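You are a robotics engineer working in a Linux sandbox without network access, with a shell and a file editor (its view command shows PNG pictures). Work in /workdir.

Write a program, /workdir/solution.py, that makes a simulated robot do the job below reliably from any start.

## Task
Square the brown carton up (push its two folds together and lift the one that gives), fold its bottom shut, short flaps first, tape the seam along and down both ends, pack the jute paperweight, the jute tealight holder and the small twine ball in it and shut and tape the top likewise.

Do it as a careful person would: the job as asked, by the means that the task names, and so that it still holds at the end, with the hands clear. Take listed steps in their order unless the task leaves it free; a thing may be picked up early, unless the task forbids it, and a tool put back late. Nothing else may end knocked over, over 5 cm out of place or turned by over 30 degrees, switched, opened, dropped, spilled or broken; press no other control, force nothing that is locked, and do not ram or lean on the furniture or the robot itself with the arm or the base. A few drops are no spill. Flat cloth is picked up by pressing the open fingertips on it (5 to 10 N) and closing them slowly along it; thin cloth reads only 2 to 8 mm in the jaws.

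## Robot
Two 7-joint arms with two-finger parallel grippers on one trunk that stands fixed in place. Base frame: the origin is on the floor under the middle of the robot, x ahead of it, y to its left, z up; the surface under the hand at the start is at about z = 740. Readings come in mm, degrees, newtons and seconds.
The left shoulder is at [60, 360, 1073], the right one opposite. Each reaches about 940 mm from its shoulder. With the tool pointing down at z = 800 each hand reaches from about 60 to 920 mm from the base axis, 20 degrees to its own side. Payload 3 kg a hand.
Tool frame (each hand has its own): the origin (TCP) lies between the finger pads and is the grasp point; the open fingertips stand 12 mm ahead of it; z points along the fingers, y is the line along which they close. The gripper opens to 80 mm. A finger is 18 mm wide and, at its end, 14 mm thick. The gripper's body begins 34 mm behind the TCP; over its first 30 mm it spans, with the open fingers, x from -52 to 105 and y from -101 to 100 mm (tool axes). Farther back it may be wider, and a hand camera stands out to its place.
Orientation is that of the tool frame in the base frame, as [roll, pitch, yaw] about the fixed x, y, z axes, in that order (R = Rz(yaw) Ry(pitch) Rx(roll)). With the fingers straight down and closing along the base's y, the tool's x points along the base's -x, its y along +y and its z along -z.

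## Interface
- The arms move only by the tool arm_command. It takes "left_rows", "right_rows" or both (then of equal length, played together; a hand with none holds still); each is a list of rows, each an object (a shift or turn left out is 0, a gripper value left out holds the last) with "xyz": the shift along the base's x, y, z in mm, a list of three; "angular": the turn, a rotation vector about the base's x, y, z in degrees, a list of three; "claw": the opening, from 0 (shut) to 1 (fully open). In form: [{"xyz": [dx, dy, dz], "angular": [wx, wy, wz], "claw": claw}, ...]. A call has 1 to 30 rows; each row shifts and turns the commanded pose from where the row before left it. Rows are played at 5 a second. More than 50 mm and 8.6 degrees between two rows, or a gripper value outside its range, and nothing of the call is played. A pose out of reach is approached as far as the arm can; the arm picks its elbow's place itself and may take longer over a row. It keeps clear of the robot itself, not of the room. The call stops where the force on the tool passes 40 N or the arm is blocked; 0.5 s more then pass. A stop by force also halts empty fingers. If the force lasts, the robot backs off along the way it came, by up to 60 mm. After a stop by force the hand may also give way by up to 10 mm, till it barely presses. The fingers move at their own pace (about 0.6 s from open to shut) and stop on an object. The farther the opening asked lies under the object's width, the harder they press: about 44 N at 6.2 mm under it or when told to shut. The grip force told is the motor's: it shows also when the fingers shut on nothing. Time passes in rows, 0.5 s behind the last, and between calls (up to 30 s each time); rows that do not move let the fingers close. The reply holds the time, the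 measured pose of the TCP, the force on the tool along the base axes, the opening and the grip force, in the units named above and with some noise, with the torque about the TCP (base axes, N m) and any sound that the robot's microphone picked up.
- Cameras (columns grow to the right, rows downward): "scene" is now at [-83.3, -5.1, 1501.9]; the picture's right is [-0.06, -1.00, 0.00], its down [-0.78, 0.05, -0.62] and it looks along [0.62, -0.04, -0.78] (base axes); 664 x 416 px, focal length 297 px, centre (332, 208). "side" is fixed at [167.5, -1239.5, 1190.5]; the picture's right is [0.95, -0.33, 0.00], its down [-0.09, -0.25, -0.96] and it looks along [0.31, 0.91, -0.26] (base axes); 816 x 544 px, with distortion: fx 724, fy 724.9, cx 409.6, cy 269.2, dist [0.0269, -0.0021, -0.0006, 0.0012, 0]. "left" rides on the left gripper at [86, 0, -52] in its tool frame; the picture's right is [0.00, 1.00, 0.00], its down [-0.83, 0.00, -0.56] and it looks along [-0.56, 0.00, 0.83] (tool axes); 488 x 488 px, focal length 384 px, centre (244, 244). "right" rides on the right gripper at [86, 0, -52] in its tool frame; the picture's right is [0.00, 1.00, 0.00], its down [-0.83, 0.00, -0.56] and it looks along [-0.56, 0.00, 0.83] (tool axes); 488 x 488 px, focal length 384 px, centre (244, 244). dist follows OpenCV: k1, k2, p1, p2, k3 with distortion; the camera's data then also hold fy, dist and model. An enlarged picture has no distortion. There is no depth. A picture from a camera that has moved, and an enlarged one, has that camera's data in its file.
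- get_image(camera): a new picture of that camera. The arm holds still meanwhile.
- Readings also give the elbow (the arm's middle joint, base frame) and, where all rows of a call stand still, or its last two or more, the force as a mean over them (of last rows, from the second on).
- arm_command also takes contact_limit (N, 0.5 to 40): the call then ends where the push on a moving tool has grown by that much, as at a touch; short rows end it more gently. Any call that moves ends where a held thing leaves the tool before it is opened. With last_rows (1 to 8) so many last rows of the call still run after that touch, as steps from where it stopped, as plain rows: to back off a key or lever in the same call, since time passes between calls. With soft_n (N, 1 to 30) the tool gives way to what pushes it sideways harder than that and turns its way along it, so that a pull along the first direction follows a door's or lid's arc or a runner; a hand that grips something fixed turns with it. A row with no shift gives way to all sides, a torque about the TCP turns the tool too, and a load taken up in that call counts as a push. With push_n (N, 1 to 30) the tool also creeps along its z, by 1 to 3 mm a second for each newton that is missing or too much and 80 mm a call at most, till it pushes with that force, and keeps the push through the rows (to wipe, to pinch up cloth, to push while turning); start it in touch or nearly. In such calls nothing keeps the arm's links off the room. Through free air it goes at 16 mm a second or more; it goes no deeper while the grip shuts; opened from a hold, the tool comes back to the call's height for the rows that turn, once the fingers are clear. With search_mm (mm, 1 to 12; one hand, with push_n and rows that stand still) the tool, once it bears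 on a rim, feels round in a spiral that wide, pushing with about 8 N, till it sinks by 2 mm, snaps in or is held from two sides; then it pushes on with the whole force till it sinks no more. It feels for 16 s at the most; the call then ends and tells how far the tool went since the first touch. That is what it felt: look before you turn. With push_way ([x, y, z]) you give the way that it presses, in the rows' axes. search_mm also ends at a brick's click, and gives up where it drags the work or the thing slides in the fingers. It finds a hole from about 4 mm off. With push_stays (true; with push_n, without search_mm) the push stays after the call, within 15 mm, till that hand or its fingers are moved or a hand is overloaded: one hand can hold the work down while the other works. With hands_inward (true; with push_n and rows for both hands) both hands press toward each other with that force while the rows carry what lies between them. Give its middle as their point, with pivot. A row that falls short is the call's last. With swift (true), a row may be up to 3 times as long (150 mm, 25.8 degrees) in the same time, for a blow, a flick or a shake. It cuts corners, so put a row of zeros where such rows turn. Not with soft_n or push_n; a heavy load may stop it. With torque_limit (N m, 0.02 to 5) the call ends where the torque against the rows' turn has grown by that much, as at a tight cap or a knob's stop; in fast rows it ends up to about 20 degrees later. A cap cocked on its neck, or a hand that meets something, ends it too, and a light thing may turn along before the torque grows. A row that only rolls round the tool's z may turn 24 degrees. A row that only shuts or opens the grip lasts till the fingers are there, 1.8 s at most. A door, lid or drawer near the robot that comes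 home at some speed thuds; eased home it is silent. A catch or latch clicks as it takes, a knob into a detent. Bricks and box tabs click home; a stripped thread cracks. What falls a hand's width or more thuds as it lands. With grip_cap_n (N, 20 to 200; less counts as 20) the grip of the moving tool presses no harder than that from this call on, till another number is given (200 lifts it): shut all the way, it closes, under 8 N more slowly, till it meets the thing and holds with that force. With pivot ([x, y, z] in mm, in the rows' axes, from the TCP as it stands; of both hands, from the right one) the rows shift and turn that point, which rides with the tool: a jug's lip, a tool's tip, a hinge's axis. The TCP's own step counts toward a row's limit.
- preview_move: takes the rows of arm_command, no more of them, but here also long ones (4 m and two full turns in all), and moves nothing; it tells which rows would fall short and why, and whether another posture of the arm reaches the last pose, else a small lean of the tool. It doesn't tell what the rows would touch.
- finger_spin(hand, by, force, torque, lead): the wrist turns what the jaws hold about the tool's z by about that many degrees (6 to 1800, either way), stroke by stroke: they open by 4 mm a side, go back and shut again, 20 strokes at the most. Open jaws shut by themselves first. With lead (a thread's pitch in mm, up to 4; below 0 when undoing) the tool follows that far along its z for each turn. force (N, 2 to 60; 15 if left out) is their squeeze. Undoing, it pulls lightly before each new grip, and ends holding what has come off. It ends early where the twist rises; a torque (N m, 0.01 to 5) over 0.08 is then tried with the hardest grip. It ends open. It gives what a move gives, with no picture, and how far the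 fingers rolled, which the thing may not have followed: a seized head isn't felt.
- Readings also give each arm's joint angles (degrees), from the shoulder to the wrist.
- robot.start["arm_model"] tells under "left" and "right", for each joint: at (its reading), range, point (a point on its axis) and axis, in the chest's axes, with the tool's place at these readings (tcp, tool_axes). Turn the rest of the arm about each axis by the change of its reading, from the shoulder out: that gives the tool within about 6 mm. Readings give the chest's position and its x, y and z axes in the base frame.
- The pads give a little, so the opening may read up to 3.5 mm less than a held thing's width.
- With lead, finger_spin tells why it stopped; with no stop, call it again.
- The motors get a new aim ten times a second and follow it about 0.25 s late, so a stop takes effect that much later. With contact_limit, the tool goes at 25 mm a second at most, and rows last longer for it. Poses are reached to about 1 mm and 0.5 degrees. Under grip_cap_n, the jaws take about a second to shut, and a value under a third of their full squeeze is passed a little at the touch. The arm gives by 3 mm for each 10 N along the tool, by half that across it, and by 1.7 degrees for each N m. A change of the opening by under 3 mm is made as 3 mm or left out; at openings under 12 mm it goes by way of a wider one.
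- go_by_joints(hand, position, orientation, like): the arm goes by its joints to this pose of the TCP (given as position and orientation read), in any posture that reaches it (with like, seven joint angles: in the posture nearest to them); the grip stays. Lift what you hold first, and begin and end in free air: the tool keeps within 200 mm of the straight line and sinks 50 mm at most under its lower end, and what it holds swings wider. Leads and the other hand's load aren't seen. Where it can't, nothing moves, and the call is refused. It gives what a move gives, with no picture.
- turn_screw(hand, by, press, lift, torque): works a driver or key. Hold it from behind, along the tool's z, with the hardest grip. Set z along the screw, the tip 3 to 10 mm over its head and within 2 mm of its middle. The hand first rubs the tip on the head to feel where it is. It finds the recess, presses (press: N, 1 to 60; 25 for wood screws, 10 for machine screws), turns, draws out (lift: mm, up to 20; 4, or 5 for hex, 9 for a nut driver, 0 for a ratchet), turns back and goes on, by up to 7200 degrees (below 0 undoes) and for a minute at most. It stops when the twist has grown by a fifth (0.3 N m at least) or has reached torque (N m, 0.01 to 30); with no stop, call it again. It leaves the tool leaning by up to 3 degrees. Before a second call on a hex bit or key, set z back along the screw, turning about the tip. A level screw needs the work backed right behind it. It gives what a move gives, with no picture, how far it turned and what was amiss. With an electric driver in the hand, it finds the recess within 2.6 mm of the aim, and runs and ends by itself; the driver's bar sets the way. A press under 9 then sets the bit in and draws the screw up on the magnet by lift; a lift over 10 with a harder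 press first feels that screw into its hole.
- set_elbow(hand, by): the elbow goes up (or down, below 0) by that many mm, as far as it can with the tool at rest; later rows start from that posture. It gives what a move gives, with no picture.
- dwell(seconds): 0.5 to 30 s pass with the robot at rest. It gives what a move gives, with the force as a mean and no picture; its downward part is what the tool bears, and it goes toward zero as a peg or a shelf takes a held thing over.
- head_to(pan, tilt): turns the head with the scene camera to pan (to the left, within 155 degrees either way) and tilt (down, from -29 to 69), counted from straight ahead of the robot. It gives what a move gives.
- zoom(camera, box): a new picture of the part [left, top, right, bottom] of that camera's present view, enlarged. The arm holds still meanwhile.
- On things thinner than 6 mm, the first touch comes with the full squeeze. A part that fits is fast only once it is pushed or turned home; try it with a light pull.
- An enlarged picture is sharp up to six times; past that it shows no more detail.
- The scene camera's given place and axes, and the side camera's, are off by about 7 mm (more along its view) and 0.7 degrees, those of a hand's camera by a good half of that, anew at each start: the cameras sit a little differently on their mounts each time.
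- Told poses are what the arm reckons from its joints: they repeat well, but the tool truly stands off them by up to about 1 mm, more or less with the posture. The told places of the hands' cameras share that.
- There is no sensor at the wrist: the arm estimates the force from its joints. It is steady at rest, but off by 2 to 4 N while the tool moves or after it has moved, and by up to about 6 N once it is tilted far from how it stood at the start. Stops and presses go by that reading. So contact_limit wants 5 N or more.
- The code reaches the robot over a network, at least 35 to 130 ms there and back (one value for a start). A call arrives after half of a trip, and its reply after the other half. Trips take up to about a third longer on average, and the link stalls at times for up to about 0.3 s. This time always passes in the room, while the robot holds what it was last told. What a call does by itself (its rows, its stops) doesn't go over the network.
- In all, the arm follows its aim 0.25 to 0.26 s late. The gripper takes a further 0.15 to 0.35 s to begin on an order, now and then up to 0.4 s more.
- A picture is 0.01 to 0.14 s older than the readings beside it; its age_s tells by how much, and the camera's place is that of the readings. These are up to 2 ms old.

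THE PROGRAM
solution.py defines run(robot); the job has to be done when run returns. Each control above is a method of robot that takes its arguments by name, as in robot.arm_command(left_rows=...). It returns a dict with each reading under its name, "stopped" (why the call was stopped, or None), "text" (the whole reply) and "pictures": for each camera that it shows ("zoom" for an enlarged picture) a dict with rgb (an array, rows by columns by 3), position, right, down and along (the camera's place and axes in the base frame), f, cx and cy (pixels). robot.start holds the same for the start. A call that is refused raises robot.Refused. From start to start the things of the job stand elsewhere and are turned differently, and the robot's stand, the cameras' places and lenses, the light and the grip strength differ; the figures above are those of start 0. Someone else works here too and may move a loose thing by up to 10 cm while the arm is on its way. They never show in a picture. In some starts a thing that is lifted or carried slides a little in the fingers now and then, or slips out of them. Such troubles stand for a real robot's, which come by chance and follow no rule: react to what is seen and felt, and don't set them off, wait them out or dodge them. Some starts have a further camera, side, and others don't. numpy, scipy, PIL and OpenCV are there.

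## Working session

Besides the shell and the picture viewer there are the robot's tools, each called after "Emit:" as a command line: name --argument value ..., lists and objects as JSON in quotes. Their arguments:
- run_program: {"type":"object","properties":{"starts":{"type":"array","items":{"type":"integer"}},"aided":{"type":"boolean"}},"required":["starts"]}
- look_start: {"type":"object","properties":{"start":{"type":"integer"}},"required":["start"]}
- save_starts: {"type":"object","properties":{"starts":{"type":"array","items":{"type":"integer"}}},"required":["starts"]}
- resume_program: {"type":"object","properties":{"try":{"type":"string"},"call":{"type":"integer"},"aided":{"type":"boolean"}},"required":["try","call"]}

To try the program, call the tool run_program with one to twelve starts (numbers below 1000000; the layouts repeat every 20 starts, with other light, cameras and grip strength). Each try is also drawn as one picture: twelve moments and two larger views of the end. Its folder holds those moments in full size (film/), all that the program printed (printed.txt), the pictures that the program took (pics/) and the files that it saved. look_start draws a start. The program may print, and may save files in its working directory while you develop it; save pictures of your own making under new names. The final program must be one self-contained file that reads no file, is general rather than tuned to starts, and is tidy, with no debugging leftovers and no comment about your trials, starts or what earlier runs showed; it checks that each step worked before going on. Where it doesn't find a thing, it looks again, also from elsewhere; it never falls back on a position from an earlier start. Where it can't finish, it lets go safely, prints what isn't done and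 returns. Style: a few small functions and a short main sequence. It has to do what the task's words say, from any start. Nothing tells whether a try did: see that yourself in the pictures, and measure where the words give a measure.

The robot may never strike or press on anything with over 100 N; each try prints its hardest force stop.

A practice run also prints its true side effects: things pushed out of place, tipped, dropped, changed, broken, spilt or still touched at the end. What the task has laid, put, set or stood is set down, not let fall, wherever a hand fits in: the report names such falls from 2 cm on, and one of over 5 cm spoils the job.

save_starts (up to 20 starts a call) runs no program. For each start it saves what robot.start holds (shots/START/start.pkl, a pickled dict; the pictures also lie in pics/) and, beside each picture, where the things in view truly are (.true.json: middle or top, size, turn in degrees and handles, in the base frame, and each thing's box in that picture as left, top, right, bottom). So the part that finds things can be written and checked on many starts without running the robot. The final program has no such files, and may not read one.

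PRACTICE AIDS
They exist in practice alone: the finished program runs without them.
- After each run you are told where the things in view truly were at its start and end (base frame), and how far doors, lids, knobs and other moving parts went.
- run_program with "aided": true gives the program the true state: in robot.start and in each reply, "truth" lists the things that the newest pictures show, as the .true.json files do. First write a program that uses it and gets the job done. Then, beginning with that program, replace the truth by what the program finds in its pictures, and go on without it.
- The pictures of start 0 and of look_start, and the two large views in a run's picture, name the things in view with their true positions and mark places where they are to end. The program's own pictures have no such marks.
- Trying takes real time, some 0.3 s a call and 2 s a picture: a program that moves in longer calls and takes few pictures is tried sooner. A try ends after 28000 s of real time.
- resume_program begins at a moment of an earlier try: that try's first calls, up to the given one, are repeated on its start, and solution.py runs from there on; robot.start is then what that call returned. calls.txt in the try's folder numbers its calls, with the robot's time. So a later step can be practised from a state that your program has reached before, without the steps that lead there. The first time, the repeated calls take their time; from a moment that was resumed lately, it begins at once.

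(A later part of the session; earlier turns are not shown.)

Emit:
run_program --starts '[200,201,202,203,204,205,206,207,208,209]'

```text
start 200: the program ran to its end; ended at 1117 s after 590 calls; force stops 0; side effects: none; picture: runs/097_start200/film.png
truly, at the start (base frame, mm): brown carton middle [547.0, -151.0, 742.0], turned -83.0 degrees; jute paperweight middle [496.0, 182.0, 765.0], turned 20.0 degrees; brown carton inside top [503.0, -156.0, 828.0], turned -83.0 degrees; jute tealight holder middle [530.0, 88.0, 769.0], turned 20.0 degrees; small twine ball middle [462.0, 276.0, 770.0], turned 20.0 degrees; brown carton front bottom flap middle [454.0, -162.0, 742.0], turned to 0.0 degrees (shut 90.0, open 0.0); brown carton back bottom flap middle [474.0, -331.0, 752.0], turned to 0.0 degrees (shut 90.0, open 0.0); brown carton left bottom flap middle [454.0, -127.0, 749.0], turned to 0.0 degrees (shut 90.0, open 0.0); brown carton back wall middle [567.0, -319.0, 752.0], turned to 178.0 degrees (shut 90.0, open 0.0); brown carton left wall middle [543.0, -116.0, 749.0], turned to 2.0 degrees (shut 90.0, open 0.0); brown carton right bottom flap middle [482.0, -365.0, 745.0], turned to -0.0 degrees (shut 90.0, open 0.0); brown carton right wall middle [572.0, -355.0, 745.0], turned to 2.0 degrees (shut 90.0, open 0.0); brown carton front top flap middle [640.0, -140.0, 742.0], turned to 0.0 degrees (shut 90.0, open 0.0); brown carton left top flap middle [632.0, -105.0, 749.0], turned to 0.0 degrees (shut 90.0, open 0.0); brown carton back top flap middle [661.0, -308.0, 752.0], turned to 0.0 degrees (shut 90.0, open 0.0); brown carton right top flap middle [661.0, -344.0, 745.0], turned to -0.0 degrees (shut 90.0, open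 0.0)
truly, at the end (base frame, mm): brown carton middle [473.0, -182.0, 792.0], turned -89.0 degrees; jute paperweight middle [407.0, -97.0, 763.0], turned 1.0 degrees; brown carton inside top [386.0, -183.0, 748.0], turned -89.0 degrees; jute tealight holder middle [407.0, -262.0, 767.0], turned 44.0 degrees; small twine ball middle [405.0, -175.0, 767.0], turned -56.0 degrees; red tape gun middle [484.0, -568.0, 769.0], turned -1.0 degrees; brown carton right wall middle [387.0, -306.0, 792.0], turned to 89.0 degrees (shut 90.0, open 0.0); brown carton right top flap middle [386.0, -263.0, 839.0], turned to 90.0 degrees (shut 90.0, open 0.0); brown carton right bottom flap middle [386.0, -263.0, 745.0], turned to 89.7 degrees (shut 90.0, open 0.0); brown carton front top flap middle [430.0, -183.0, 843.0], turned to 90.2 degrees (shut 90.0, open 0.0); brown carton back top flap middle [342.0, -186.0, 843.0], turned to 90.3 degrees (shut 90.0, open 0.0); lining kit tray middle [610.0, 708.0, 758.0], turned -90.0 degrees
truly, parts that move: brown carton front bottom flap turns from 90 (shut) to 0 (open) degrees: 0 at the start, -1.8 to 90.3 on the way, 90 at the end; brown carton back bottom flap turns from 90 (shut) to 0 (open) degrees: 0 at the start, -0.1 to 90.3 on the way, 90 at the end; brown carton left bottom flap turns from 90 (shut) to 0 (open) degrees: 0 at the start, -3.7 to 122.4 on the way, 89.7 at the end; brown carton back wall turns from 90 (shut) to 0 (open) degrees: 178 at the start, 49.5 to 178 on the way, 91 at the end; brown carton left wall turns from 90 (shut) to 0 (open) degrees: 2 at the start, 2 to 130.5 on the way, 89 at the end; brown carton right bottom flap turns from 90 (shut) to 0 (open) degrees: -0 at the start, -0.1 to 127 on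 the way, 89.7 at the end; brown carton right wall turns from 90 (shut) to 0 (open) degrees: 2 at the start, 2 to 130.5 on the way, 89 at the end; brown carton front top flap turns from 90 (shut) to 0 (open) degrees: 0 at the start, 0 to 90.3 on the way, 90.2 at the end
Trouble: the arm was stopped (stopped in row 14 (left hand): the held thing left the tool; the commanded pose is now the measured one).
The carton is packed, shut and taped.

start 201: the program ran to its end; ended at 1018 s after 542 calls; force stops 1, the hardest at 40 N; side effects: none; picture: runs/097_start201/film.png
truly, at the start (base frame, mm): jute paperweight middle [431.0, 269.0, 765.0], turned -32.0 degrees; brown carton inside top [375.0, -90.0, 828.0], turned -90.0 degrees; jute tealight holder middle [378.0, 184.0, 769.0], turned -32.0 degrees; small twine ball middle [484.0, 354.0, 770.0], turned -32.0 degrees; carton leaflet middle [715.0, -145.0, 873.0], turned -90.0 degrees; brown carton back top flap middle [514.0, -260.0, 752.0], turned to 0.0 degrees (shut 90.0, open 0.0); project board middle [431.0, 269.0, 744.0], turned -32.0 degrees; brown carton front top flap middle [514.0, -90.0, 742.0], turned to 0.0 degrees (shut 90.0, open 0.0); brown carton back wall middle [420.0, -260.0, 752.0], turned to 178.0 degrees (shut 90.0, open 0.0); brown carton left top flap middle [510.0, -55.0, 749.0], turned to 0.0 degrees (shut 90.0, open 0.0); brown carton left wall middle [420.0, -55.0, 749.0], turned to 2.0 degrees (shut 90.0, open 0.0); brown carton back bottom flap middle [326.0, -260.0, 752.0], turned to 0.0 degrees (shut 90.0, open 0.0); red tape gun middle [450.0, -480.0, 769.0], turned 0.0 degrees; brown carton front bottom flap middle [326.0, -90.0, 742.0], turned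 to 0.0 degrees (shut 90.0, open 0.0); brown carton left bottom flap middle [330.0, -55.0, 749.0], turned to 0.0 degrees (shut 90.0, open 0.0)
truly, at the end (base frame, mm): brown carton middle [475.0, -186.0, 792.0], turned -90.0 degrees; jute paperweight middle [412.0, -95.0, 764.0], turned 2.0 degrees; brown carton inside top [388.0, -186.0, 748.0], turned -90.0 degrees; jute tealight holder middle [413.0, -260.0, 767.0], turned -12.0 degrees; small twine ball middle [407.0, -181.0, 764.0], turned -17.0 degrees; red tape gun middle [449.0, -479.0, 769.0], turned 1.0 degrees; brown carton right top flap middle [387.0, -268.0, 839.0], turned to 90.0 degrees (shut 90.0, open 0.0); brown carton right wall middle [389.0, -311.0, 792.0], turned to 88.2 degrees (shut 90.0, open 0.0); brown carton back top flap middle [344.0, -192.0, 843.0], turned to 90.3 degrees (shut 90.0, open 0.0); brown carton front top flap middle [432.0, -186.0, 843.0], turned to 90.2 degrees (shut 90.0, open 0.0); brown carton back wall middle [301.0, -192.0, 792.0], turned to 91.8 degrees (shut 90.0, open 0.0); brown carton back bottom flap middle [344.0, -192.0, 742.0], turned to 90.0 degrees (shut 90.0, open 0.0); brown carton left top flap middle [389.0, -110.0, 839.0], turned to 90.0 degrees (shut 90.0, open 0.0); brown carton front bottom flap middle [432.0, -186.0, 742.0], turned to 90.0 degrees (shut 90.0, open 0.0); lining kit tray middle [560.0, 758.0, 758.0], turned -90.0 degrees
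truly, parts that move: brown carton back top flap turns from 90 (shut) to 0 (open) degrees: 0 at the start, -1.5 to 90.3 on the way, 90.3 at the end; brown carton front top flap turns from 90 (shut) to 0 (open) degrees: 0 at the start, -0.5 to 90.3 on the way, 90.2 at the end; brown carton back wall turns from 90 (shut) to 0 (open) degrees: 178 at the start, 55.3 to 178 on the way, 91.8 at the end; brown carton left top flap turns from 90 (shut) to 0 (open) degrees: 0 at the start, -1 to 123.7 on the way, 90 at the end; brown carton left wall turns from 90 (shut) to 0 (open) degrees: 2 at the start, 2 to 124.7 on the way, 88.2 at the end; brown carton back bottom flap turns from 90 (shut) to 0 (open) degrees: 0 at the start, -0.3 to 90.3 on the way, 90 at the end; brown carton front bottom flap turns from 90 (shut) to 0 (open) degrees: 0 at the start, -1.8 to 90.3 on the way, 90 at the end; brown carton left bottom flap turns from 90 (shut) to 0 (open) degrees: 0 at the start, -3.3 to 127.6 on the way, 89.7 at the end
The carton is packed, shut and taped.

start 202: the program ran to its end; ended at 1028 s after 544 calls; force stops 0; side effects: none; picture: runs/097_start202/film.png
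truly, at the start (base frame, mm): brown carton middle [409.0, -45.0, 742.0], turned -104.0 degrees; jute paperweight middle [472.0, 290.0, 765.0], turned -45.0 degrees; brown carton inside top [366.0, -34.0, 828.0], turned -104.0 degrees; jute tealight holder middle [401.0, 219.0, 769.0], turned -45.0 degrees; small twine ball middle [542.0, 361.0, 770.0], turned -45.0 degrees; carton leaflet middle [683.0, -96.0, 873.0], turned -89.0 degrees; project board middle [472.0, 290.0, 744.0], turned -45.0 degrees; brown carton front top flap middle [500.0, -68.0, 742.0], turned to 0.0 degrees (shut 90.0, open 0.0); brown carton left top flap middle [505.0, -33.0, 749.0], turned to 0.0 degrees (shut 90.0, open 0.0); brown carton back top flap middle [459.0, -233.0, 752.0], turned to 0.0 degrees (shut 90.0, open 0.0); brown carton left wall middle [418.0, -11.0, 749.0], turned to 2.0 degrees (shut 90.0, open 0.0); red tape gun middle [478.0, -407.0, 769.0], turned -7.0 degrees; brown carton back wall middle [368.0, -210.0, 752.0], turned to 178.0 degrees (shut 90.0, open 0.0); brown carton left bottom flap middle [331.0, 11.0, 749.0], turned to 0.0 degrees (shut 90.0, open 0.0)
truly, at the end (base frame, mm): brown carton middle [473.0, -178.0, 792.0], turned -90.0 degrees; jute paperweight middle [409.0, -86.0, 764.0], turned 2.0 degrees; brown carton inside top [386.0, -177.0, 748.0], turned -90.0 degrees; jute tealight holder middle [408.0, -253.0, 767.0], turned -36.0 degrees; small twine ball middle [405.0, -173.0, 764.0], turned -36.0 degrees; brown carton right top flap middle [384.0, -259.0, 839.0], turned to 90.0 degrees (shut 90.0, open 0.0); brown carton right wall middle [385.0, -302.0, 792.0], turned to 88.2 degrees (shut 90.0, open 0.0); red tape gun middle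 [477.0, -408.0, 769.0], turned -6.0 degrees; brown carton front top flap middle [429.0, -178.0, 843.0], turned to 90.2 degrees (shut 90.0, open 0.0); brown carton back top flap middle [342.0, -182.0, 843.0], turned to 90.3 degrees (shut 90.0, open 0.0); brown carton right bottom flap middle [384.0, -259.0, 745.0], turned to 89.7 degrees (shut 90.0, open 0.0); brown carton back wall middle [299.0, -182.0, 792.0], turned to 91.8 degrees (shut 90.0, open 0.0); brown carton left top flap middle [387.0, -101.0, 839.0], turned to 90.0 degrees (shut 90.0, open 0.0); brown carton front bottom flap middle [429.0, -178.0, 742.0], turned to 90.0 degrees (shut 90.0, open 0.0); brown carton back bottom flap middle [342.0, -182.0, 742.0], turned to 90.0 degrees (shut 90.0, open 0.0); brown carton left bottom flap middle [387.0, -101.0, 745.0], turned to 89.7 degrees (shut 90.0, open 0.0)
truly, parts that move: brown carton front top flap turns from 90 (shut) to 0 (open) degrees: 0 at the start, -0.1 to 90.3 on the way, 90.2 at the end; brown carton left top flap turns from 90 (shut) to 0 (open) degrees: 0 at the start, -0.7 to 123 on the way, 90 at the end; brown carton back top flap turns from 90 (shut) to 0 (open) degrees: 0 at the start, -1.5 to 90.3 on the way, 90.3 at the end; brown carton left wall turns from 90 (shut) to 0 (open) degrees: 2 at the start, 2 to 129.1 on the way, 88.2 at the end; brown carton back wall turns from 90 (shut) to 0 (open) degrees: 178 at the start, 50.9 to 178 on the way, 91.8 at the end; brown carton left bottom flap turns from 90 (shut) to 0 (open) degrees: 0 at the start, -3.2 to 123.5 on the way, 89.7 at the end; brown carton front bottom flap turns from 90 (shut) to 0 (open) degrees: 0 at the start, -2.1 to 90.3 on the way, 90 at the end; brown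 carton back bottom flap turns from 90 (shut) to 0 (open) degrees: 0 at the start, -0.3 to 90.2 on the way, 90 at the end
The carton is packed, shut and taped.

start 203: the program ran to its end; ended at 1065 s after 567 calls; force stops 0; side effects: none; picture: runs/097_start203/film.png
truly, at the start (base frame, mm): brown carton middle [470.0, -240.0, 742.0], turned -90.0 degrees; jute paperweight middle [505.0, 95.0, 765.0], turned -153.0 degrees; brown carton inside top [425.0, -240.0, 828.0], turned -90.0 degrees; jute tealight holder middle [459.0, 184.0, 769.0], turned -153.0 degrees; small twine ball middle [551.0, 6.0, 770.0], turned -153.0 degrees; project board middle [505.0, 95.0, 744.0], turned -153.0 degrees; brown carton back wall middle [470.0, -410.0, 752.0], turned to 178.0 degrees (shut 90.0, open 0.0); brown carton back top flap middle [564.0, -410.0, 752.0], turned to 0.0 degrees (shut 90.0, open 0.0); brown carton right wall middle [470.0, -445.0, 745.0], turned to 2.0 degrees (shut 90.0, open 0.0); brown carton right top flap middle [560.0, -445.0, 745.0], turned to -0.0 degrees (shut 90.0, open 0.0); brown carton back bottom flap middle [376.0, -410.0, 752.0], turned to 0.0 degrees (shut 90.0, open 0.0); brown carton right bottom flap middle [380.0, -445.0, 745.0], turned to -0.0 degrees (shut 90.0, open 0.0); brown carton front top flap middle [564.0, -240.0, 742.0], turned to 0.0 degrees (shut 90.0, open 0.0); red tape gun middle [500.0, -630.0, 769.0], turned 0.0 degrees; brown carton left wall middle [470.0, -205.0, 749.0], turned to 2.0 degrees (shut 90.0, open 0.0); carton leaflet middle [765.0, -295.0, 873.0], turned -90.0 degrees
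truly, at the end (base frame, mm): brown carton middle [472.0, -188.0, 792.0], turned -90.0 degrees; jute paperweight middle [409.0, -96.0, 764.0], turned -179.0 degrees; brown carton inside top [385.0, -188.0, 748.0], turned -90.0 degrees; jute tealight holder middle [406.0, -261.0, 767.0], turned -121.0 degrees; small twine ball middle [404.0, -181.0, 764.0], turned -122.0 degrees; red tape gun middle [501.0, -630.0, 769.0], turned 0.0 degrees; brown carton right wall middle [384.0, -311.0, 792.0], turned to 88.8 degrees (shut 90.0, open 0.0); brown carton right top flap middle [384.0, -268.0, 839.0], turned to 90.0 degrees (shut 90.0, open 0.0); lining kit tray middle [610.0, 608.0, 758.0], turned -90.0 degrees
truly, parts that move: brown carton back wall turns from 90 (shut) to 0 (open) degrees: 178 at the start, 50.1 to 178 on the way, 91.2 at the end; brown carton back top flap turns from 90 (shut) to 0 (open) degrees: 0 at the start, -1.5 to 90.3 on the way, 90.3 at the end; brown carton right wall turns from 90 (shut) to 0 (open) degrees: 2 at the start, 2 to 129.9 on the way, 88.8 at the end; brown carton right top flap turns from 90 (shut) to 0 (open) degrees: -0 at the start, -1.5 to 124.7 on the way, 90 at the end; brown carton back bottom flap turns from 90 (shut) to 0 (open) degrees: 0 at the start, -0.4 to 90.3 on the way, 90 at the end; brown carton right bottom flap turns from 90 (shut) to 0 (open) degrees: -0 at the start, -0 to 126 on the way, 89.7 at the end; brown carton front top flap turns from 90 (shut) to 0 (open) degrees: 0 at the start, 0 to 90.3 on the way, 90.2 at the end; brown carton left wall turns from 90 (shut) to 0 (open) degrees: 2 at the start, 2 to 129.9 on the way, 88.8 at the end
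The carton is packed, shut and taped.

start 204: the program ran to its end; ended at 1111 s after 592 calls; force stops 1, the hardest at 40 N; side effects: none; picture: runs/097_start204/film.png
truly, at the start (base frame, mm): jute paperweight middle [720.0, 152.0, 765.0], turned 34.0 degrees; brown carton inside top [525.0, -190.0, 828.0], turned -90.0 degrees; jute tealight holder middle [776.0, 69.0, 769.0], turned 34.0 degrees; small twine ball middle [664.0, 235.0, 770.0], turned 34.0 degrees; brown carton back bottom flap middle [476.0, -360.0, 752.0], turned to 0.0 degrees (shut 90.0, open 0.0); brown carton front bottom flap middle [476.0, -190.0, 742.0], turned to 0.0 degrees (shut 90.0, open 0.0); brown carton left bottom flap middle [480.0, -155.0, 749.0], turned to 0.0 degrees (shut 90.0, open 0.0); brown carton back wall middle [570.0, -360.0, 752.0], turned to 178.0 degrees (shut 90.0, open 0.0); brown carton right bottom flap middle [480.0, -395.0, 745.0], turned to -0.0 degrees (shut 90.0, open 0.0); brown carton left wall middle [570.0, -155.0, 749.0], turned to 2.0 degrees (shut 90.0, open 0.0); brown carton right wall middle [570.0, -395.0, 745.0], turned to 2.0 degrees (shut 90.0, open 0.0); project board middle [720.0, 152.0, 744.0], turned 34.0 degrees; brown carton back top flap middle [664.0, -360.0, 752.0], turned to 0.0 degrees (shut 90.0, open 0.0); brown carton front top flap middle [664.0, -190.0, 742.0], turned to 0.0 degrees (shut 90.0, open 0.0); brown carton left top flap middle [660.0, -155.0, 749.0], turned to 0.0 degrees (shut 90.0, open 0.0); brown carton right top flap middle [660.0, -395.0, 745.0], turned to -0.0 degrees (shut 90.0, open 0.0)
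truly, at the end (base frame, mm): brown carton middle [543.0, -222.0, 792.0], turned -90.0 degrees; jute paperweight middle [480.0, -130.0, 764.0], turned 1.0 degrees; brown carton inside top [456.0, -221.0, 748.0], turned -90.0 degrees; jute tealight holder middle [475.0, -296.0, 767.0], turned 49.0 degrees; small twine ball middle [476.0, -216.0, 764.0], turned 48.0 degrees; red tape gun middle [601.0, -580.0, 769.0], turned 0.0 degrees; brown carton right wall middle [455.0, -346.0, 792.0], turned to 88.3 degrees (shut 90.0, open 0.0); brown carton right top flap middle [455.0, -302.0, 839.0], turned to 90.0 degrees (shut 90.0, open 0.0); brown carton front top flap middle [500.0, -221.0, 843.0], turned to 90.2 degrees (shut 90.0, open 0.0); brown carton right bottom flap middle [455.0, -302.0, 745.0], turned to 89.7 degrees (shut 90.0, open 0.0); brown carton back top flap middle [413.0, -226.0, 843.0], turned to 90.3 degrees (shut 90.0, open 0.0)
truly, parts that move: brown carton back bottom flap turns from 90 (shut) to 0 (open) degrees: 0 at the start, -1.4 to 90.3 on the way, 90 at the end; brown carton front bottom flap turns from 90 (shut) to 0 (open) degrees: 0 at the start, 0 to 90.3 on the way, 90 at the end; brown carton left bottom flap turns from 90 (shut) to 0 (open) degrees: 0 at the start, -3.6 to 121.6 on the way, 89.7 at the end; brown carton back wall turns from 90 (shut) to 0 (open) degrees: 178 at the start, 54.7 to 178 on the way, 91.7 at the end; brown carton right bottom flap turns from 90 (shut) to 0 (open) degrees: -0 at the start, -0.1 to 127 on the way, 89.7 at the end; brown carton left wall turns from 90 (shut) to 0 (open) degrees: 2 at the start, 2 to 125.3 on the way, 88.3 at the end; brown carton right wall turns from 90 (shut) to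 0 (open) degrees: 2 at the start, 2 to 125.3 on the way, 88.3 at the end; brown carton back top flap turns from 90 (shut) to 0 (open) degrees: 0 at the start, -2.4 to 90.3 on the way, 90.3 at the end
Trouble: the arm was stopped (stopped in row 4 (left hand): the held thing left the tool; the commanded pose is now the measured one).
The carton is packed, shut and taped.

start 205: the program ran to its end; ended at 1415 s after 735 calls; force stops 0; side effects: none; picture: runs/097_start205/film.png
truly, at the start (base frame, mm): jute paperweight middle [703.0, 113.0, 765.0], turned -158.0 degrees; brown carton inside top [592.0, -210.0, 828.0], turned -89.0 degrees; jute tealight holder middle [666.0, 206.0, 769.0], turned -158.0 degrees; small twine ball middle [741.0, 21.0, 770.0], turned -158.0 degrees; brown carton back bottom flap middle [546.0, -381.0, 752.0], turned to 0.0 degrees (shut 90.0, open 0.0); brown carton right bottom flap middle [550.0, -416.0, 745.0], turned to -0.0 degrees (shut 90.0, open 0.0); brown carton back wall middle [640.0, -379.0, 752.0], turned to 178.0 degrees (shut 90.0, open 0.0); brown carton front bottom flap middle [543.0, -211.0, 742.0], turned to 0.0 degrees (shut 90.0, open 0.0); brown carton right wall middle [640.0, -414.0, 745.0], turned to 2.0 degrees (shut 90.0, open 0.0); brown carton left bottom flap middle [546.0, -176.0, 749.0], turned to 0.0 degrees (shut 90.0, open 0.0); brown carton left wall middle [636.0, -174.0, 749.0], turned to 2.0 degrees (shut 90.0, open 0.0); brown carton back top flap middle [733.0, -377.0, 752.0], turned to 0.0 degrees (shut 90.0, open 0.0); brown carton right top flap middle [730.0, -413.0, 745.0], turned to -0.0 degrees (shut 90.0, open 0.0); project board middle [703.0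, 113.0, 744.0], turned -158.0 degrees; brown carton front top flap middle [730.0, -208.0, 742.0], turned to 0.0 degrees (shut 90.0, open 0.0); brown carton left top flap middle [726.0, -173.0, 749.0], turned to 0.0 degrees (shut 90.0, open 0.0)
truly, at the end (base frame, mm): brown carton middle [670.0, -162.0, 792.0], turned -91.0 degrees; jute paperweight middle [609.0, -70.0, 764.0], turned -179.0 degrees; brown carton inside top [584.0, -161.0, 748.0], turned -91.0 degrees; jute tealight holder middle [609.0, -238.0, 767.0], turned -134.0 degrees; small twine ball middle [602.0, -157.0, 764.0], turned -136.0 degrees
truly, parts that move: brown carton back bottom flap turns from 90 (shut) to 0 (open) degrees: 0 at the start, -1.5 to 90.3 on the way, 90 at the end; brown carton right bottom flap turns from 90 (shut) to 0 (open) degrees: -0 at the start, -0.3 to 120.4 on the way, 89.7 at the end; brown carton back wall turns from 90 (shut) to 0 (open) degrees: 178 at the start, 48.2 to 178 on the way, 91.7 at the end; brown carton front bottom flap turns from 90 (shut) to 0 (open) degrees: 0 at the start, 0 to 90.3 on the way, 90 at the end; brown carton right wall turns from 90 (shut) to 0 (open) degrees: 2 at the start, 2 to 131.8 on the way, 88.3 at the end; brown carton left bottom flap turns from 90 (shut) to 0 (open) degrees: 0 at the start, -3.5 to 127.4 on the way, 89.7 at the end; brown carton left wall turns from 90 (shut) to 0 (open) degrees: 2 at the start, 2 to 131.8 on the way, 88.3 at the end; brown carton back top flap turns from 90 (shut) to 0 (open) degrees: 0 at the start, -5.5 to 90.3 on the way, 90.2 at the end
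Trouble: the right hand fell short.
Trouble: the right hand fell short.
Trouble: the right hand fell short.
Trouble: the right hand fell short.
Trouble: the right hand fell short.
Not done: put the gun back

start 206: the program ran to its end; ended at 867 s after 481 calls; force stops 0; side effects: none; picture: runs/097_start206/film.png
truly, at the start (base frame, mm): jute paperweight middle [419.0, 121.0, 765.0], turned -8.0 degrees; brown carton inside top [364.0, -214.0, 828.0], turned -67.0 degrees; jute tealight holder middle [405.0, 22.0, 769.0], turned -8.0 degrees; small twine ball middle [433.0, 220.0, 770.0], turned -8.0 degrees; brown carton back wall middle [473.0, -352.0, 752.0], turned to 178.0 degrees (shut 90.0, open 0.0); brown carton back top flap middle [559.0, -314.0, 752.0], turned to 0.0 degrees (shut 90.0, open 0.0); brown carton right wall middle [487.0, -384.0, 745.0], turned to 2.0 degrees (shut 90.0, open 0.0); brown carton right top flap middle [569.0, -348.0, 745.0], turned to -0.0 degrees (shut 90.0, open 0.0); brown carton back bottom flap middle [386.0, -389.0, 752.0], turned to 0.0 degrees (shut 90.0, open 0.0); brown carton right bottom flap middle [404.0, -420.0, 745.0], turned to -0.0 degrees (shut 90.0, open 0.0); brown carton front top flap middle [491.0, -159.0, 742.0], turned to 0.0 degrees (shut 90.0, open 0.0); red tape gun middle [511.0, -570.0, 769.0], turned 11.0 degrees; brown carton left wall middle [391.0, -164.0, 749.0], turned to 2.0 degrees (shut 90.0, open 0.0); brown carton left top flap middle [474.0, -128.0, 749.0], turned to 0.0 degrees (shut 90.0, open 0.0); project board middle [419.0, 121.0, 744.0], turned -8.0 degrees; brown carton front bottom flap middle [319.0, -233.0, 742.0], turned to 0.0 degrees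 (shut 90.0, open 0.0)
truly, at the end (base frame, mm): brown carton middle [475.0, -267.0, 792.0], turned -90.0 degrees; jute paperweight middle [419.0, 121.0, 765.0], turned -8.0 degrees; brown carton inside top [388.0, -266.0, 748.0], turned -90.0 degrees; jute tealight holder middle [424.0, 45.0, 769.0], turned -9.0 degrees; small twine ball middle [433.0, 220.0, 770.0], turned -8.0 degrees; brown carton right top flap middle [388.0, -391.0, 882.0], turned to -0.0 degrees (shut 90.0, open 0.0); brown carton right wall middle [387.0, -391.0, 792.0], turned to 87.8 degrees (shut 90.0, open 0.0); red tape gun middle [513.0, -571.0, 769.0], turned 12.0 degrees; brown carton back top flap middle [302.0, -272.0, 886.0], turned to 0.7 degrees (shut 90.0, open 0.0); brown carton front top flap middle [474.0, -267.0, 886.0], turned to 1.4 degrees (shut 90.0, open 0.0); brown carton right bottom flap middle [386.0, -348.0, 746.0], turned to 90.0 degrees (shut 90.0, open 0.0); lining kit tray middle [610.0, 658.0, 758.0], turned -90.0 degrees; brown carton back wall middle [302.0, -272.0, 792.0], turned to 92.2 degrees (shut 90.0, open 0.0)
truly, parts that move: brown carton back wall turns from 90 (shut) to 0 (open) degrees: 178 at the start, 50.6 to 178 on the way, 92.2 at the end; brown carton back top flap turns from 90 (shut) to 0 (open) degrees: 0 at the start, 0 to 1.5 on the way, 0.7 at the end; brown carton right wall turns from 90 (shut) to 0 (open) degrees: 2 at the start, 2 to 129.4 on the way, 87.8 at the end; brown carton right top flap turns from 90 (shut) to 0 (open) degrees: -0 at the start, -0 to -0 on the way, -0 at the end; brown carton back bottom flap turns from 90 (shut) to 0 (open) degrees: 0 at the start, 0 to 90.2 on the way, 90.1 at the end; brown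 carton right bottom flap turns from 90 (shut) to 0 (open) degrees: -0 at the start, -0 to 125.6 on the way, 90 at the end; brown carton front top flap turns from 90 (shut) to 0 (open) degrees: 0 at the start, 0 to 1.8 on the way, 1.4 at the end; brown carton left wall turns from 90 (shut) to 0 (open) degrees: 2 at the start, 2 to 129.4 on the way, 87.8 at the end
Trouble: the hand met something beside the jute paperweight.
Trouble: the hand met something beside the jute paperweight.
Trouble: the hand met something beside the jute paperweight.
Trouble: the hand met something beside the jute paperweight.
Trouble: the hand met something beside the jute paperweight.
Not done: pack the paperweight, push it aside, pack the tealight holder, push it aside, pack the twine ball, fold the top shut, tape the top, put the gun back

start 207: the program ran to its end; ended at 1041 s after 553 calls; force stops 0; side effects: none; picture: runs/097_start207/film.png
truly, at the start (base frame, mm): brown carton middle [470.0, -140.0, 742.0], turned -90.0 degrees; jute paperweight middle [566.0, 148.0, 765.0], turned 98.0 degrees; brown carton inside top [425.0, -140.0, 828.0], turned -90.0 degrees; jute tealight holder middle [665.0, 163.0, 769.0], turned 98.0 degrees; small twine ball middle [467.0, 134.0, 770.0], turned 98.0 degrees; project board middle [566.0, 148.0, 744.0], turned 98.0 degrees; brown carton back top flap middle [564.0, -310.0, 752.0], turned to 0.0 degrees (shut 90.0, open 0.0); brown carton back wall middle [470.0, -310.0, 752.0], turned to 178.0 degrees (shut 90.0, open 0.0); carton leaflet middle [765.0, -195.0, 873.0], turned -90.0 degrees; brown carton front top flap middle [564.0, -140.0, 742.0], turned to 0.0 degrees (shut 90.0, open 0.0); brown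 carton back bottom flap middle [376.0, -310.0, 752.0], turned to 0.0 degrees (shut 90.0, open 0.0); brown carton left top flap middle [560.0, -105.0, 749.0], turned to 0.0 degrees (shut 90.0, open 0.0); red tape gun middle [500.0, -529.0, 769.0], turned 0.0 degrees; brown carton left wall middle [470.0, -105.0, 749.0], turned to 2.0 degrees (shut 90.0, open 0.0); brown carton front bottom flap middle [376.0, -140.0, 742.0], turned to 0.0 degrees (shut 90.0, open 0.0); brown carton left bottom flap middle [380.0, -105.0, 749.0], turned to 0.0 degrees (shut 90.0, open 0.0)
truly, at the end (base frame, mm): brown carton middle [477.0, -195.0, 792.0], turned -90.0 degrees; jute paperweight middle [410.0, -103.0, 764.0], turned -179.0 degrees; brown carton inside top [390.0, -194.0, 748.0], turned -90.0 degrees; jute tealight holder middle [414.0, -270.0, 767.0], turned 121.0 degrees; small twine ball middle [410.0, -190.0, 764.0], turned 121.0 degrees; red tape gun middle [500.0, -531.0, 769.0], turned 0.0 degrees; brown carton right wall middle [389.0, -319.0, 792.0], turned to 88.3 degrees (shut 90.0, open 0.0); brown carton front top flap middle [433.0, -195.0, 843.0], turned to 90.2 degrees (shut 90.0, open 0.0); brown carton back top flap middle [346.0, -199.0, 843.0], turned to 90.3 degrees (shut 90.0, open 0.0); brown carton back wall middle [303.0, -199.0, 792.0], turned to 91.7 degrees (shut 90.0, open 0.0); lining kit tray middle [610.0, 708.0, 758.0], turned -90.0 degrees; brown carton front bottom flap middle [433.0, -195.0, 742.0], turned to 90.0 degrees (shut 90.0, open 0.0)
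truly, parts that move: brown carton back top flap turns from 90 (shut) to 0 (open) degrees: 0 at the start, -0.8 to 90.3 on the way, 90.3 at the end; brown carton back wall turns from 90 (shut) to 0 (open) degrees: 178 at the start, 49.9 to 178 on the way, 91.7 at the end; brown carton front top flap turns from 90 (shut) to 0 (open) degrees: 0 at the start, 0 to 90.2 on the way, 90.2 at the end; brown carton back bottom flap turns from 90 (shut) to 0 (open) degrees: 0 at the start, -0.3 to 90.3 on the way, 90 at the end; brown carton left top flap turns from 90 (shut) to 0 (open) degrees: 0 at the start, -1.2 to 123.9 on the way, 90 at the end; brown carton left wall turns from 90 (shut) to 0 (open) degrees: 2 at the start, 2 to 130.1 on the way, 88.3 at the end; brown carton front bottom flap turns from 90 (shut) to 0 (open) degrees: 0 at the start, -1.5 to 90.3 on the way, 90 at the end; brown carton left bottom flap turns from 90 (shut) to 0 (open) degrees: 0 at the start, -3.9 to 123.1 on the way, 89.7 at the end
The carton is packed, shut and taped.

start 208: the program ran to its end; ended at 1261 s after 655 calls; force stops 0; side effects: none; picture: runs/097_start208/film.png
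truly, at the start (base frame, mm): brown carton middle [660.0, -217.0, 742.0], turned -61.0 degrees; jute paperweight middle [751.0, 112.0, 765.0], turned 35.0 degrees; brown carton inside top [621.0, -238.0, 828.0], turned -61.0 degrees; jute tealight holder middle [809.0, 31.0, 769.0], turned 35.0 degrees; small twine ball middle [693.0, 194.0, 770.0], turned 35.0 degrees; project board middle [751.0, 112.0, 744.0], turned 35.0 degrees; brown carton left bottom flap middle [564.0, -229.0, 749.0], turned to 0.0 degrees (shut 90.0, open 0.0); brown carton front bottom flap middle [578.0, -262.0, 742.0], turned to 0.0 degrees (shut 90.0, open 0.0); brown carton back bottom flap middle [660.0, -411.0, 752.0], turned to 0.0 degrees (shut 90.0, open 0.0); brown carton left wall middle [643.0, -186.0, 749.0], turned to 2.0 degrees (shut 90.0, open 0.0); brown carton right bottom flap middle [680.0, -440.0, 745.0], turned to -0.0 degrees (shut 90.0, open 0.0); brown carton back wall middle [742.0, -366.0, 752.0], turned to 178.0 degrees (shut 90.0, open 0.0); brown carton left top flap middle [722.0, -143.0, 749.0], turned to 0.0 degrees (shut 90.0, open 0.0); brown carton right wall middle [759.0, -397.0, 745.0], turned to 2.0 degrees (shut 90.0, open 0.0); brown carton front top flap middle [743.0, -171.0, 742.0], turned to 0.0 degrees (shut 90.0, open 0.0); brown carton back top flap middle [824.0, -320.0, 752.0], turned to 0.0 degrees (shut 90.0, open 0.0)
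truly, at the end (base frame, mm): brown carton middle [673.0, -139.0, 792.0], turned -90.0 degrees; jute paperweight middle [608.0, -49.0, 764.0], turned 0.0 degrees; brown carton inside top [587.0, -139.0, 748.0], turned -90.0 degrees; jute tealight holder middle [596.0, -217.0, 767.0], turned 45.0 degrees; small twine ball middle [607.0, -132.0, 764.0], turned 55.0 degrees; red tape gun middle [720.0, -594.0, 769.0], turned 19.0 degrees; brown carton right wall middle [586.0, -263.0, 792.0], turned to 88.2 degrees (shut 90.0, open 0.0); brown carton right top flap middle [585.0, -220.0, 839.0], turned to 90.0 degrees (shut 90.0, open 0.0)
truly, parts that move: brown carton left bottom flap turns from 90 (shut) to 0 (open) degrees: 0 at the start, -4.2 to 125.2 on the way, 89.7 at the end; brown carton front bottom flap turns from 90 (shut) to 0 (open) degrees: 0 at the start, 0 to 90.3 on the way, 90 at the end; brown carton back bottom flap turns from 90 (shut) to 0 (open) degrees: 0 at the start, -1.7 to 90.3 on the way, 90 at the end; brown carton left wall turns from 90 (shut) to 0 (open) degrees: 2 at the start, 2 to 131.9 on the way, 88.2 at the end; brown carton right bottom flap turns from 90 (shut) to 0 (open) degrees: -0 at the start, -0.1 to 121.1 on the way, 89.7 at the end; brown carton back wall turns from 90 (shut) to 0 (open) degrees: 178 at the start, 48.1 to 178 on the way, 91.8 at the end; brown carton left top flap turns from 90 (shut) to 0 (open) degrees: 0 at the start, -0.9 to 124.8 on the way, 90 at the end; brown carton right wall turns from 90 (shut) to 0 (open) degrees: 2 at the start, 2 to 131.9 on the way, 88.2 at the end
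The carton is packed, shut and taped.

start 209: the program ran to its end; ended at 1310 s after 679 calls; force stops 0; side effects: none; picture: runs/097_start209/film.png
truly, at the start (base frame, mm): brown carton middle [547.0, -174.0, 742.0], turned -72.0 degrees; jute paperweight middle [628.0, 199.0, 765.0], turned -84.0 degrees; brown carton inside top [505.0, -188.0, 828.0], turned -72.0 degrees; jute tealight holder middle [528.0, 188.0, 769.0], turned -84.0 degrees; small twine ball middle [727.0, 210.0, 770.0], turned -84.0 degrees; brown carton front bottom flap middle [458.0, -203.0, 742.0], turned to 0.0 degrees (shut 90.0, open 0.0); brown carton left bottom flap middle [450.0, -169.0, 749.0], turned to 0.0 degrees (shut 90.0, open 0.0); brown carton back bottom flap middle [511.0, -364.0, 752.0], turned to 0.0 degrees (shut 90.0, open 0.0); brown carton left wall middle [536.0, -140.0, 749.0], turned to 2.0 degrees (shut 90.0, open 0.0); brown carton back wall middle [600.0, -335.0, 752.0], turned to 178.0 degrees (shut 90.0, open 0.0); brown carton right bottom flap middle [525.0, -397.0, 745.0], turned to -0.0 degrees (shut 90.0, open 0.0); brown carton right wall middle [611.0, -369.0, 745.0], turned to 2.0 degrees (shut 90.0, open 0.0); brown carton front top flap middle [636.0, -144.0, 742.0], turned to 0.0 degrees (shut 90.0, open 0.0); brown carton left top flap middle [621.0, -112.0, 749.0], turned to 0.0 degrees (shut 90.0, open 0.0); brown carton back top flap middle [689.0, -306.0, 752.0], turned to 0.0 degrees (shut 90.0, open 0.0); project board middle [628.0, 199.0, 744.0], turned -84.0 degrees
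truly, at the end (base frame, mm): brown carton middle [592.0, -235.0, 792.0], turned -89.0 degrees; jute paperweight middle [525.0, -145.0, 764.0], turned 2.0 degrees; brown carton inside top [505.0, -236.0, 748.0], turned -89.0 degrees; jute tealight holder middle [528.0, -309.0, 767.0], turned -71.0 degrees; small twine ball middle [523.0, -229.0, 764.0], turned -69.0 degrees; red tape gun middle [632.0, -511.0, 769.0], turned 5.0 degrees; brown carton right top flap middle [504.0, -317.0, 839.0], turned to 90.0 degrees (shut 90.0, open 0.0); brown carton right wall middle [506.0, -360.0, 792.0], turned to 88.2 degrees (shut 90.0, open 0.0); brown carton front top flap middle [548.0, -235.0, 843.0], turned to 90.1 degrees (shut 90.0, open 0.0); brown carton back top flap middle [461.0, -242.0, 843.0], turned to 90.3 degrees (shut 90.0, open 0.0); brown carton right bottom flap middle [504.0, -317.0, 745.0], turned to 89.7 degrees (shut 90.0, open 0.0); brown carton back wall middle [418.0, -242.0, 792.0], turned to 91.8 degrees (shut 90.0, open 0.0); brown carton front bottom flap middle [548.0, -235.0, 742.0], turned to 90.0 degrees (shut 90.0, open 0.0); brown carton left top flap middle [505.0, -160.0, 839.0], turned to 90.0 degrees (shut 90.0, open 0.0); brown carton back bottom flap middle [461.0, -242.0, 742.0], turned to 90.0 degrees (shut 90.0, open 0.0)
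truly, parts that move: brown carton front bottom flap turns from 90 (shut) to 0 (open) degrees: 0 at the start, 0 to 90.3 on the way, 90 at the end; brown carton left bottom flap turns from 90 (shut) to 0 (open) degrees: 0 at the start, -3.3 to 123 on the way, 89.7 at the end; brown carton back bottom flap turns from 90 (shut) to 0 (open) degrees: 0 at the start, -1.2 to 90.3 on the way, 90 at the end; brown carton left wall turns from 90 (shut) to 0 (open) degrees: 2 at the start, 2 to 130 on the way, 88.2 at the end; brown carton back wall turns from 90 (shut) to 0 (open) degrees: 178 at the start, 50 to 178 on the way, 91.8 at the end; brown carton right bottom flap turns from 90 (shut) to 0 (open) degrees: -0 at the start, -0.1 to 125.2 on the way, 89.7 at the end; brown carton right wall turns from 90 (shut) to 0 (open) degrees: 2 at the start, 2 to 130 on the way, 88.2 at the end; brown carton front top flap turns from 90 (shut) to 0 (open) degrees: 0 at the start, -0.2 to 90.2 on the way, 90.1 at the end
Trouble: the arm was stopped (stopped in row 4 (right hand): the held thing left the tool; the commanded pose is now the measured one).
The carton is packed, shut and taped.
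```

```bash
cd /workdir; ls; ls runs | tail -30; wc -l final/*.py solution.py
```

```text
__pycache__
dev
final
pics
runs
shots
solution.py
start0
tools
view
094_start128
094_start129
094_start130
094_start131
094_start132
094_start133
094_start134
095_start132
096_start135
096_start136
096_start137
096_start138
096_start139
096_start140
096_start141
096_start142
096_start145
096_start148
096_start150
096_start152
097_start200
097_start201
097_start202
097_start203
097_start204
097_start205
097_start206
097_start207
097_start208
097_start209
   220 final/a_core.py
   185 final/b_eyes.py
   136 final/b_fit.py
   556 final/c_steps.py
    39 final/d_job.py
    75 final/shim.py
     5 final/z_aided.py
    32 final/z_exp.py
    11 final/z_exp2.py
    10 final/z_main.py
     5 final/z_res.py
  1142 solution.py
  2416 total
```

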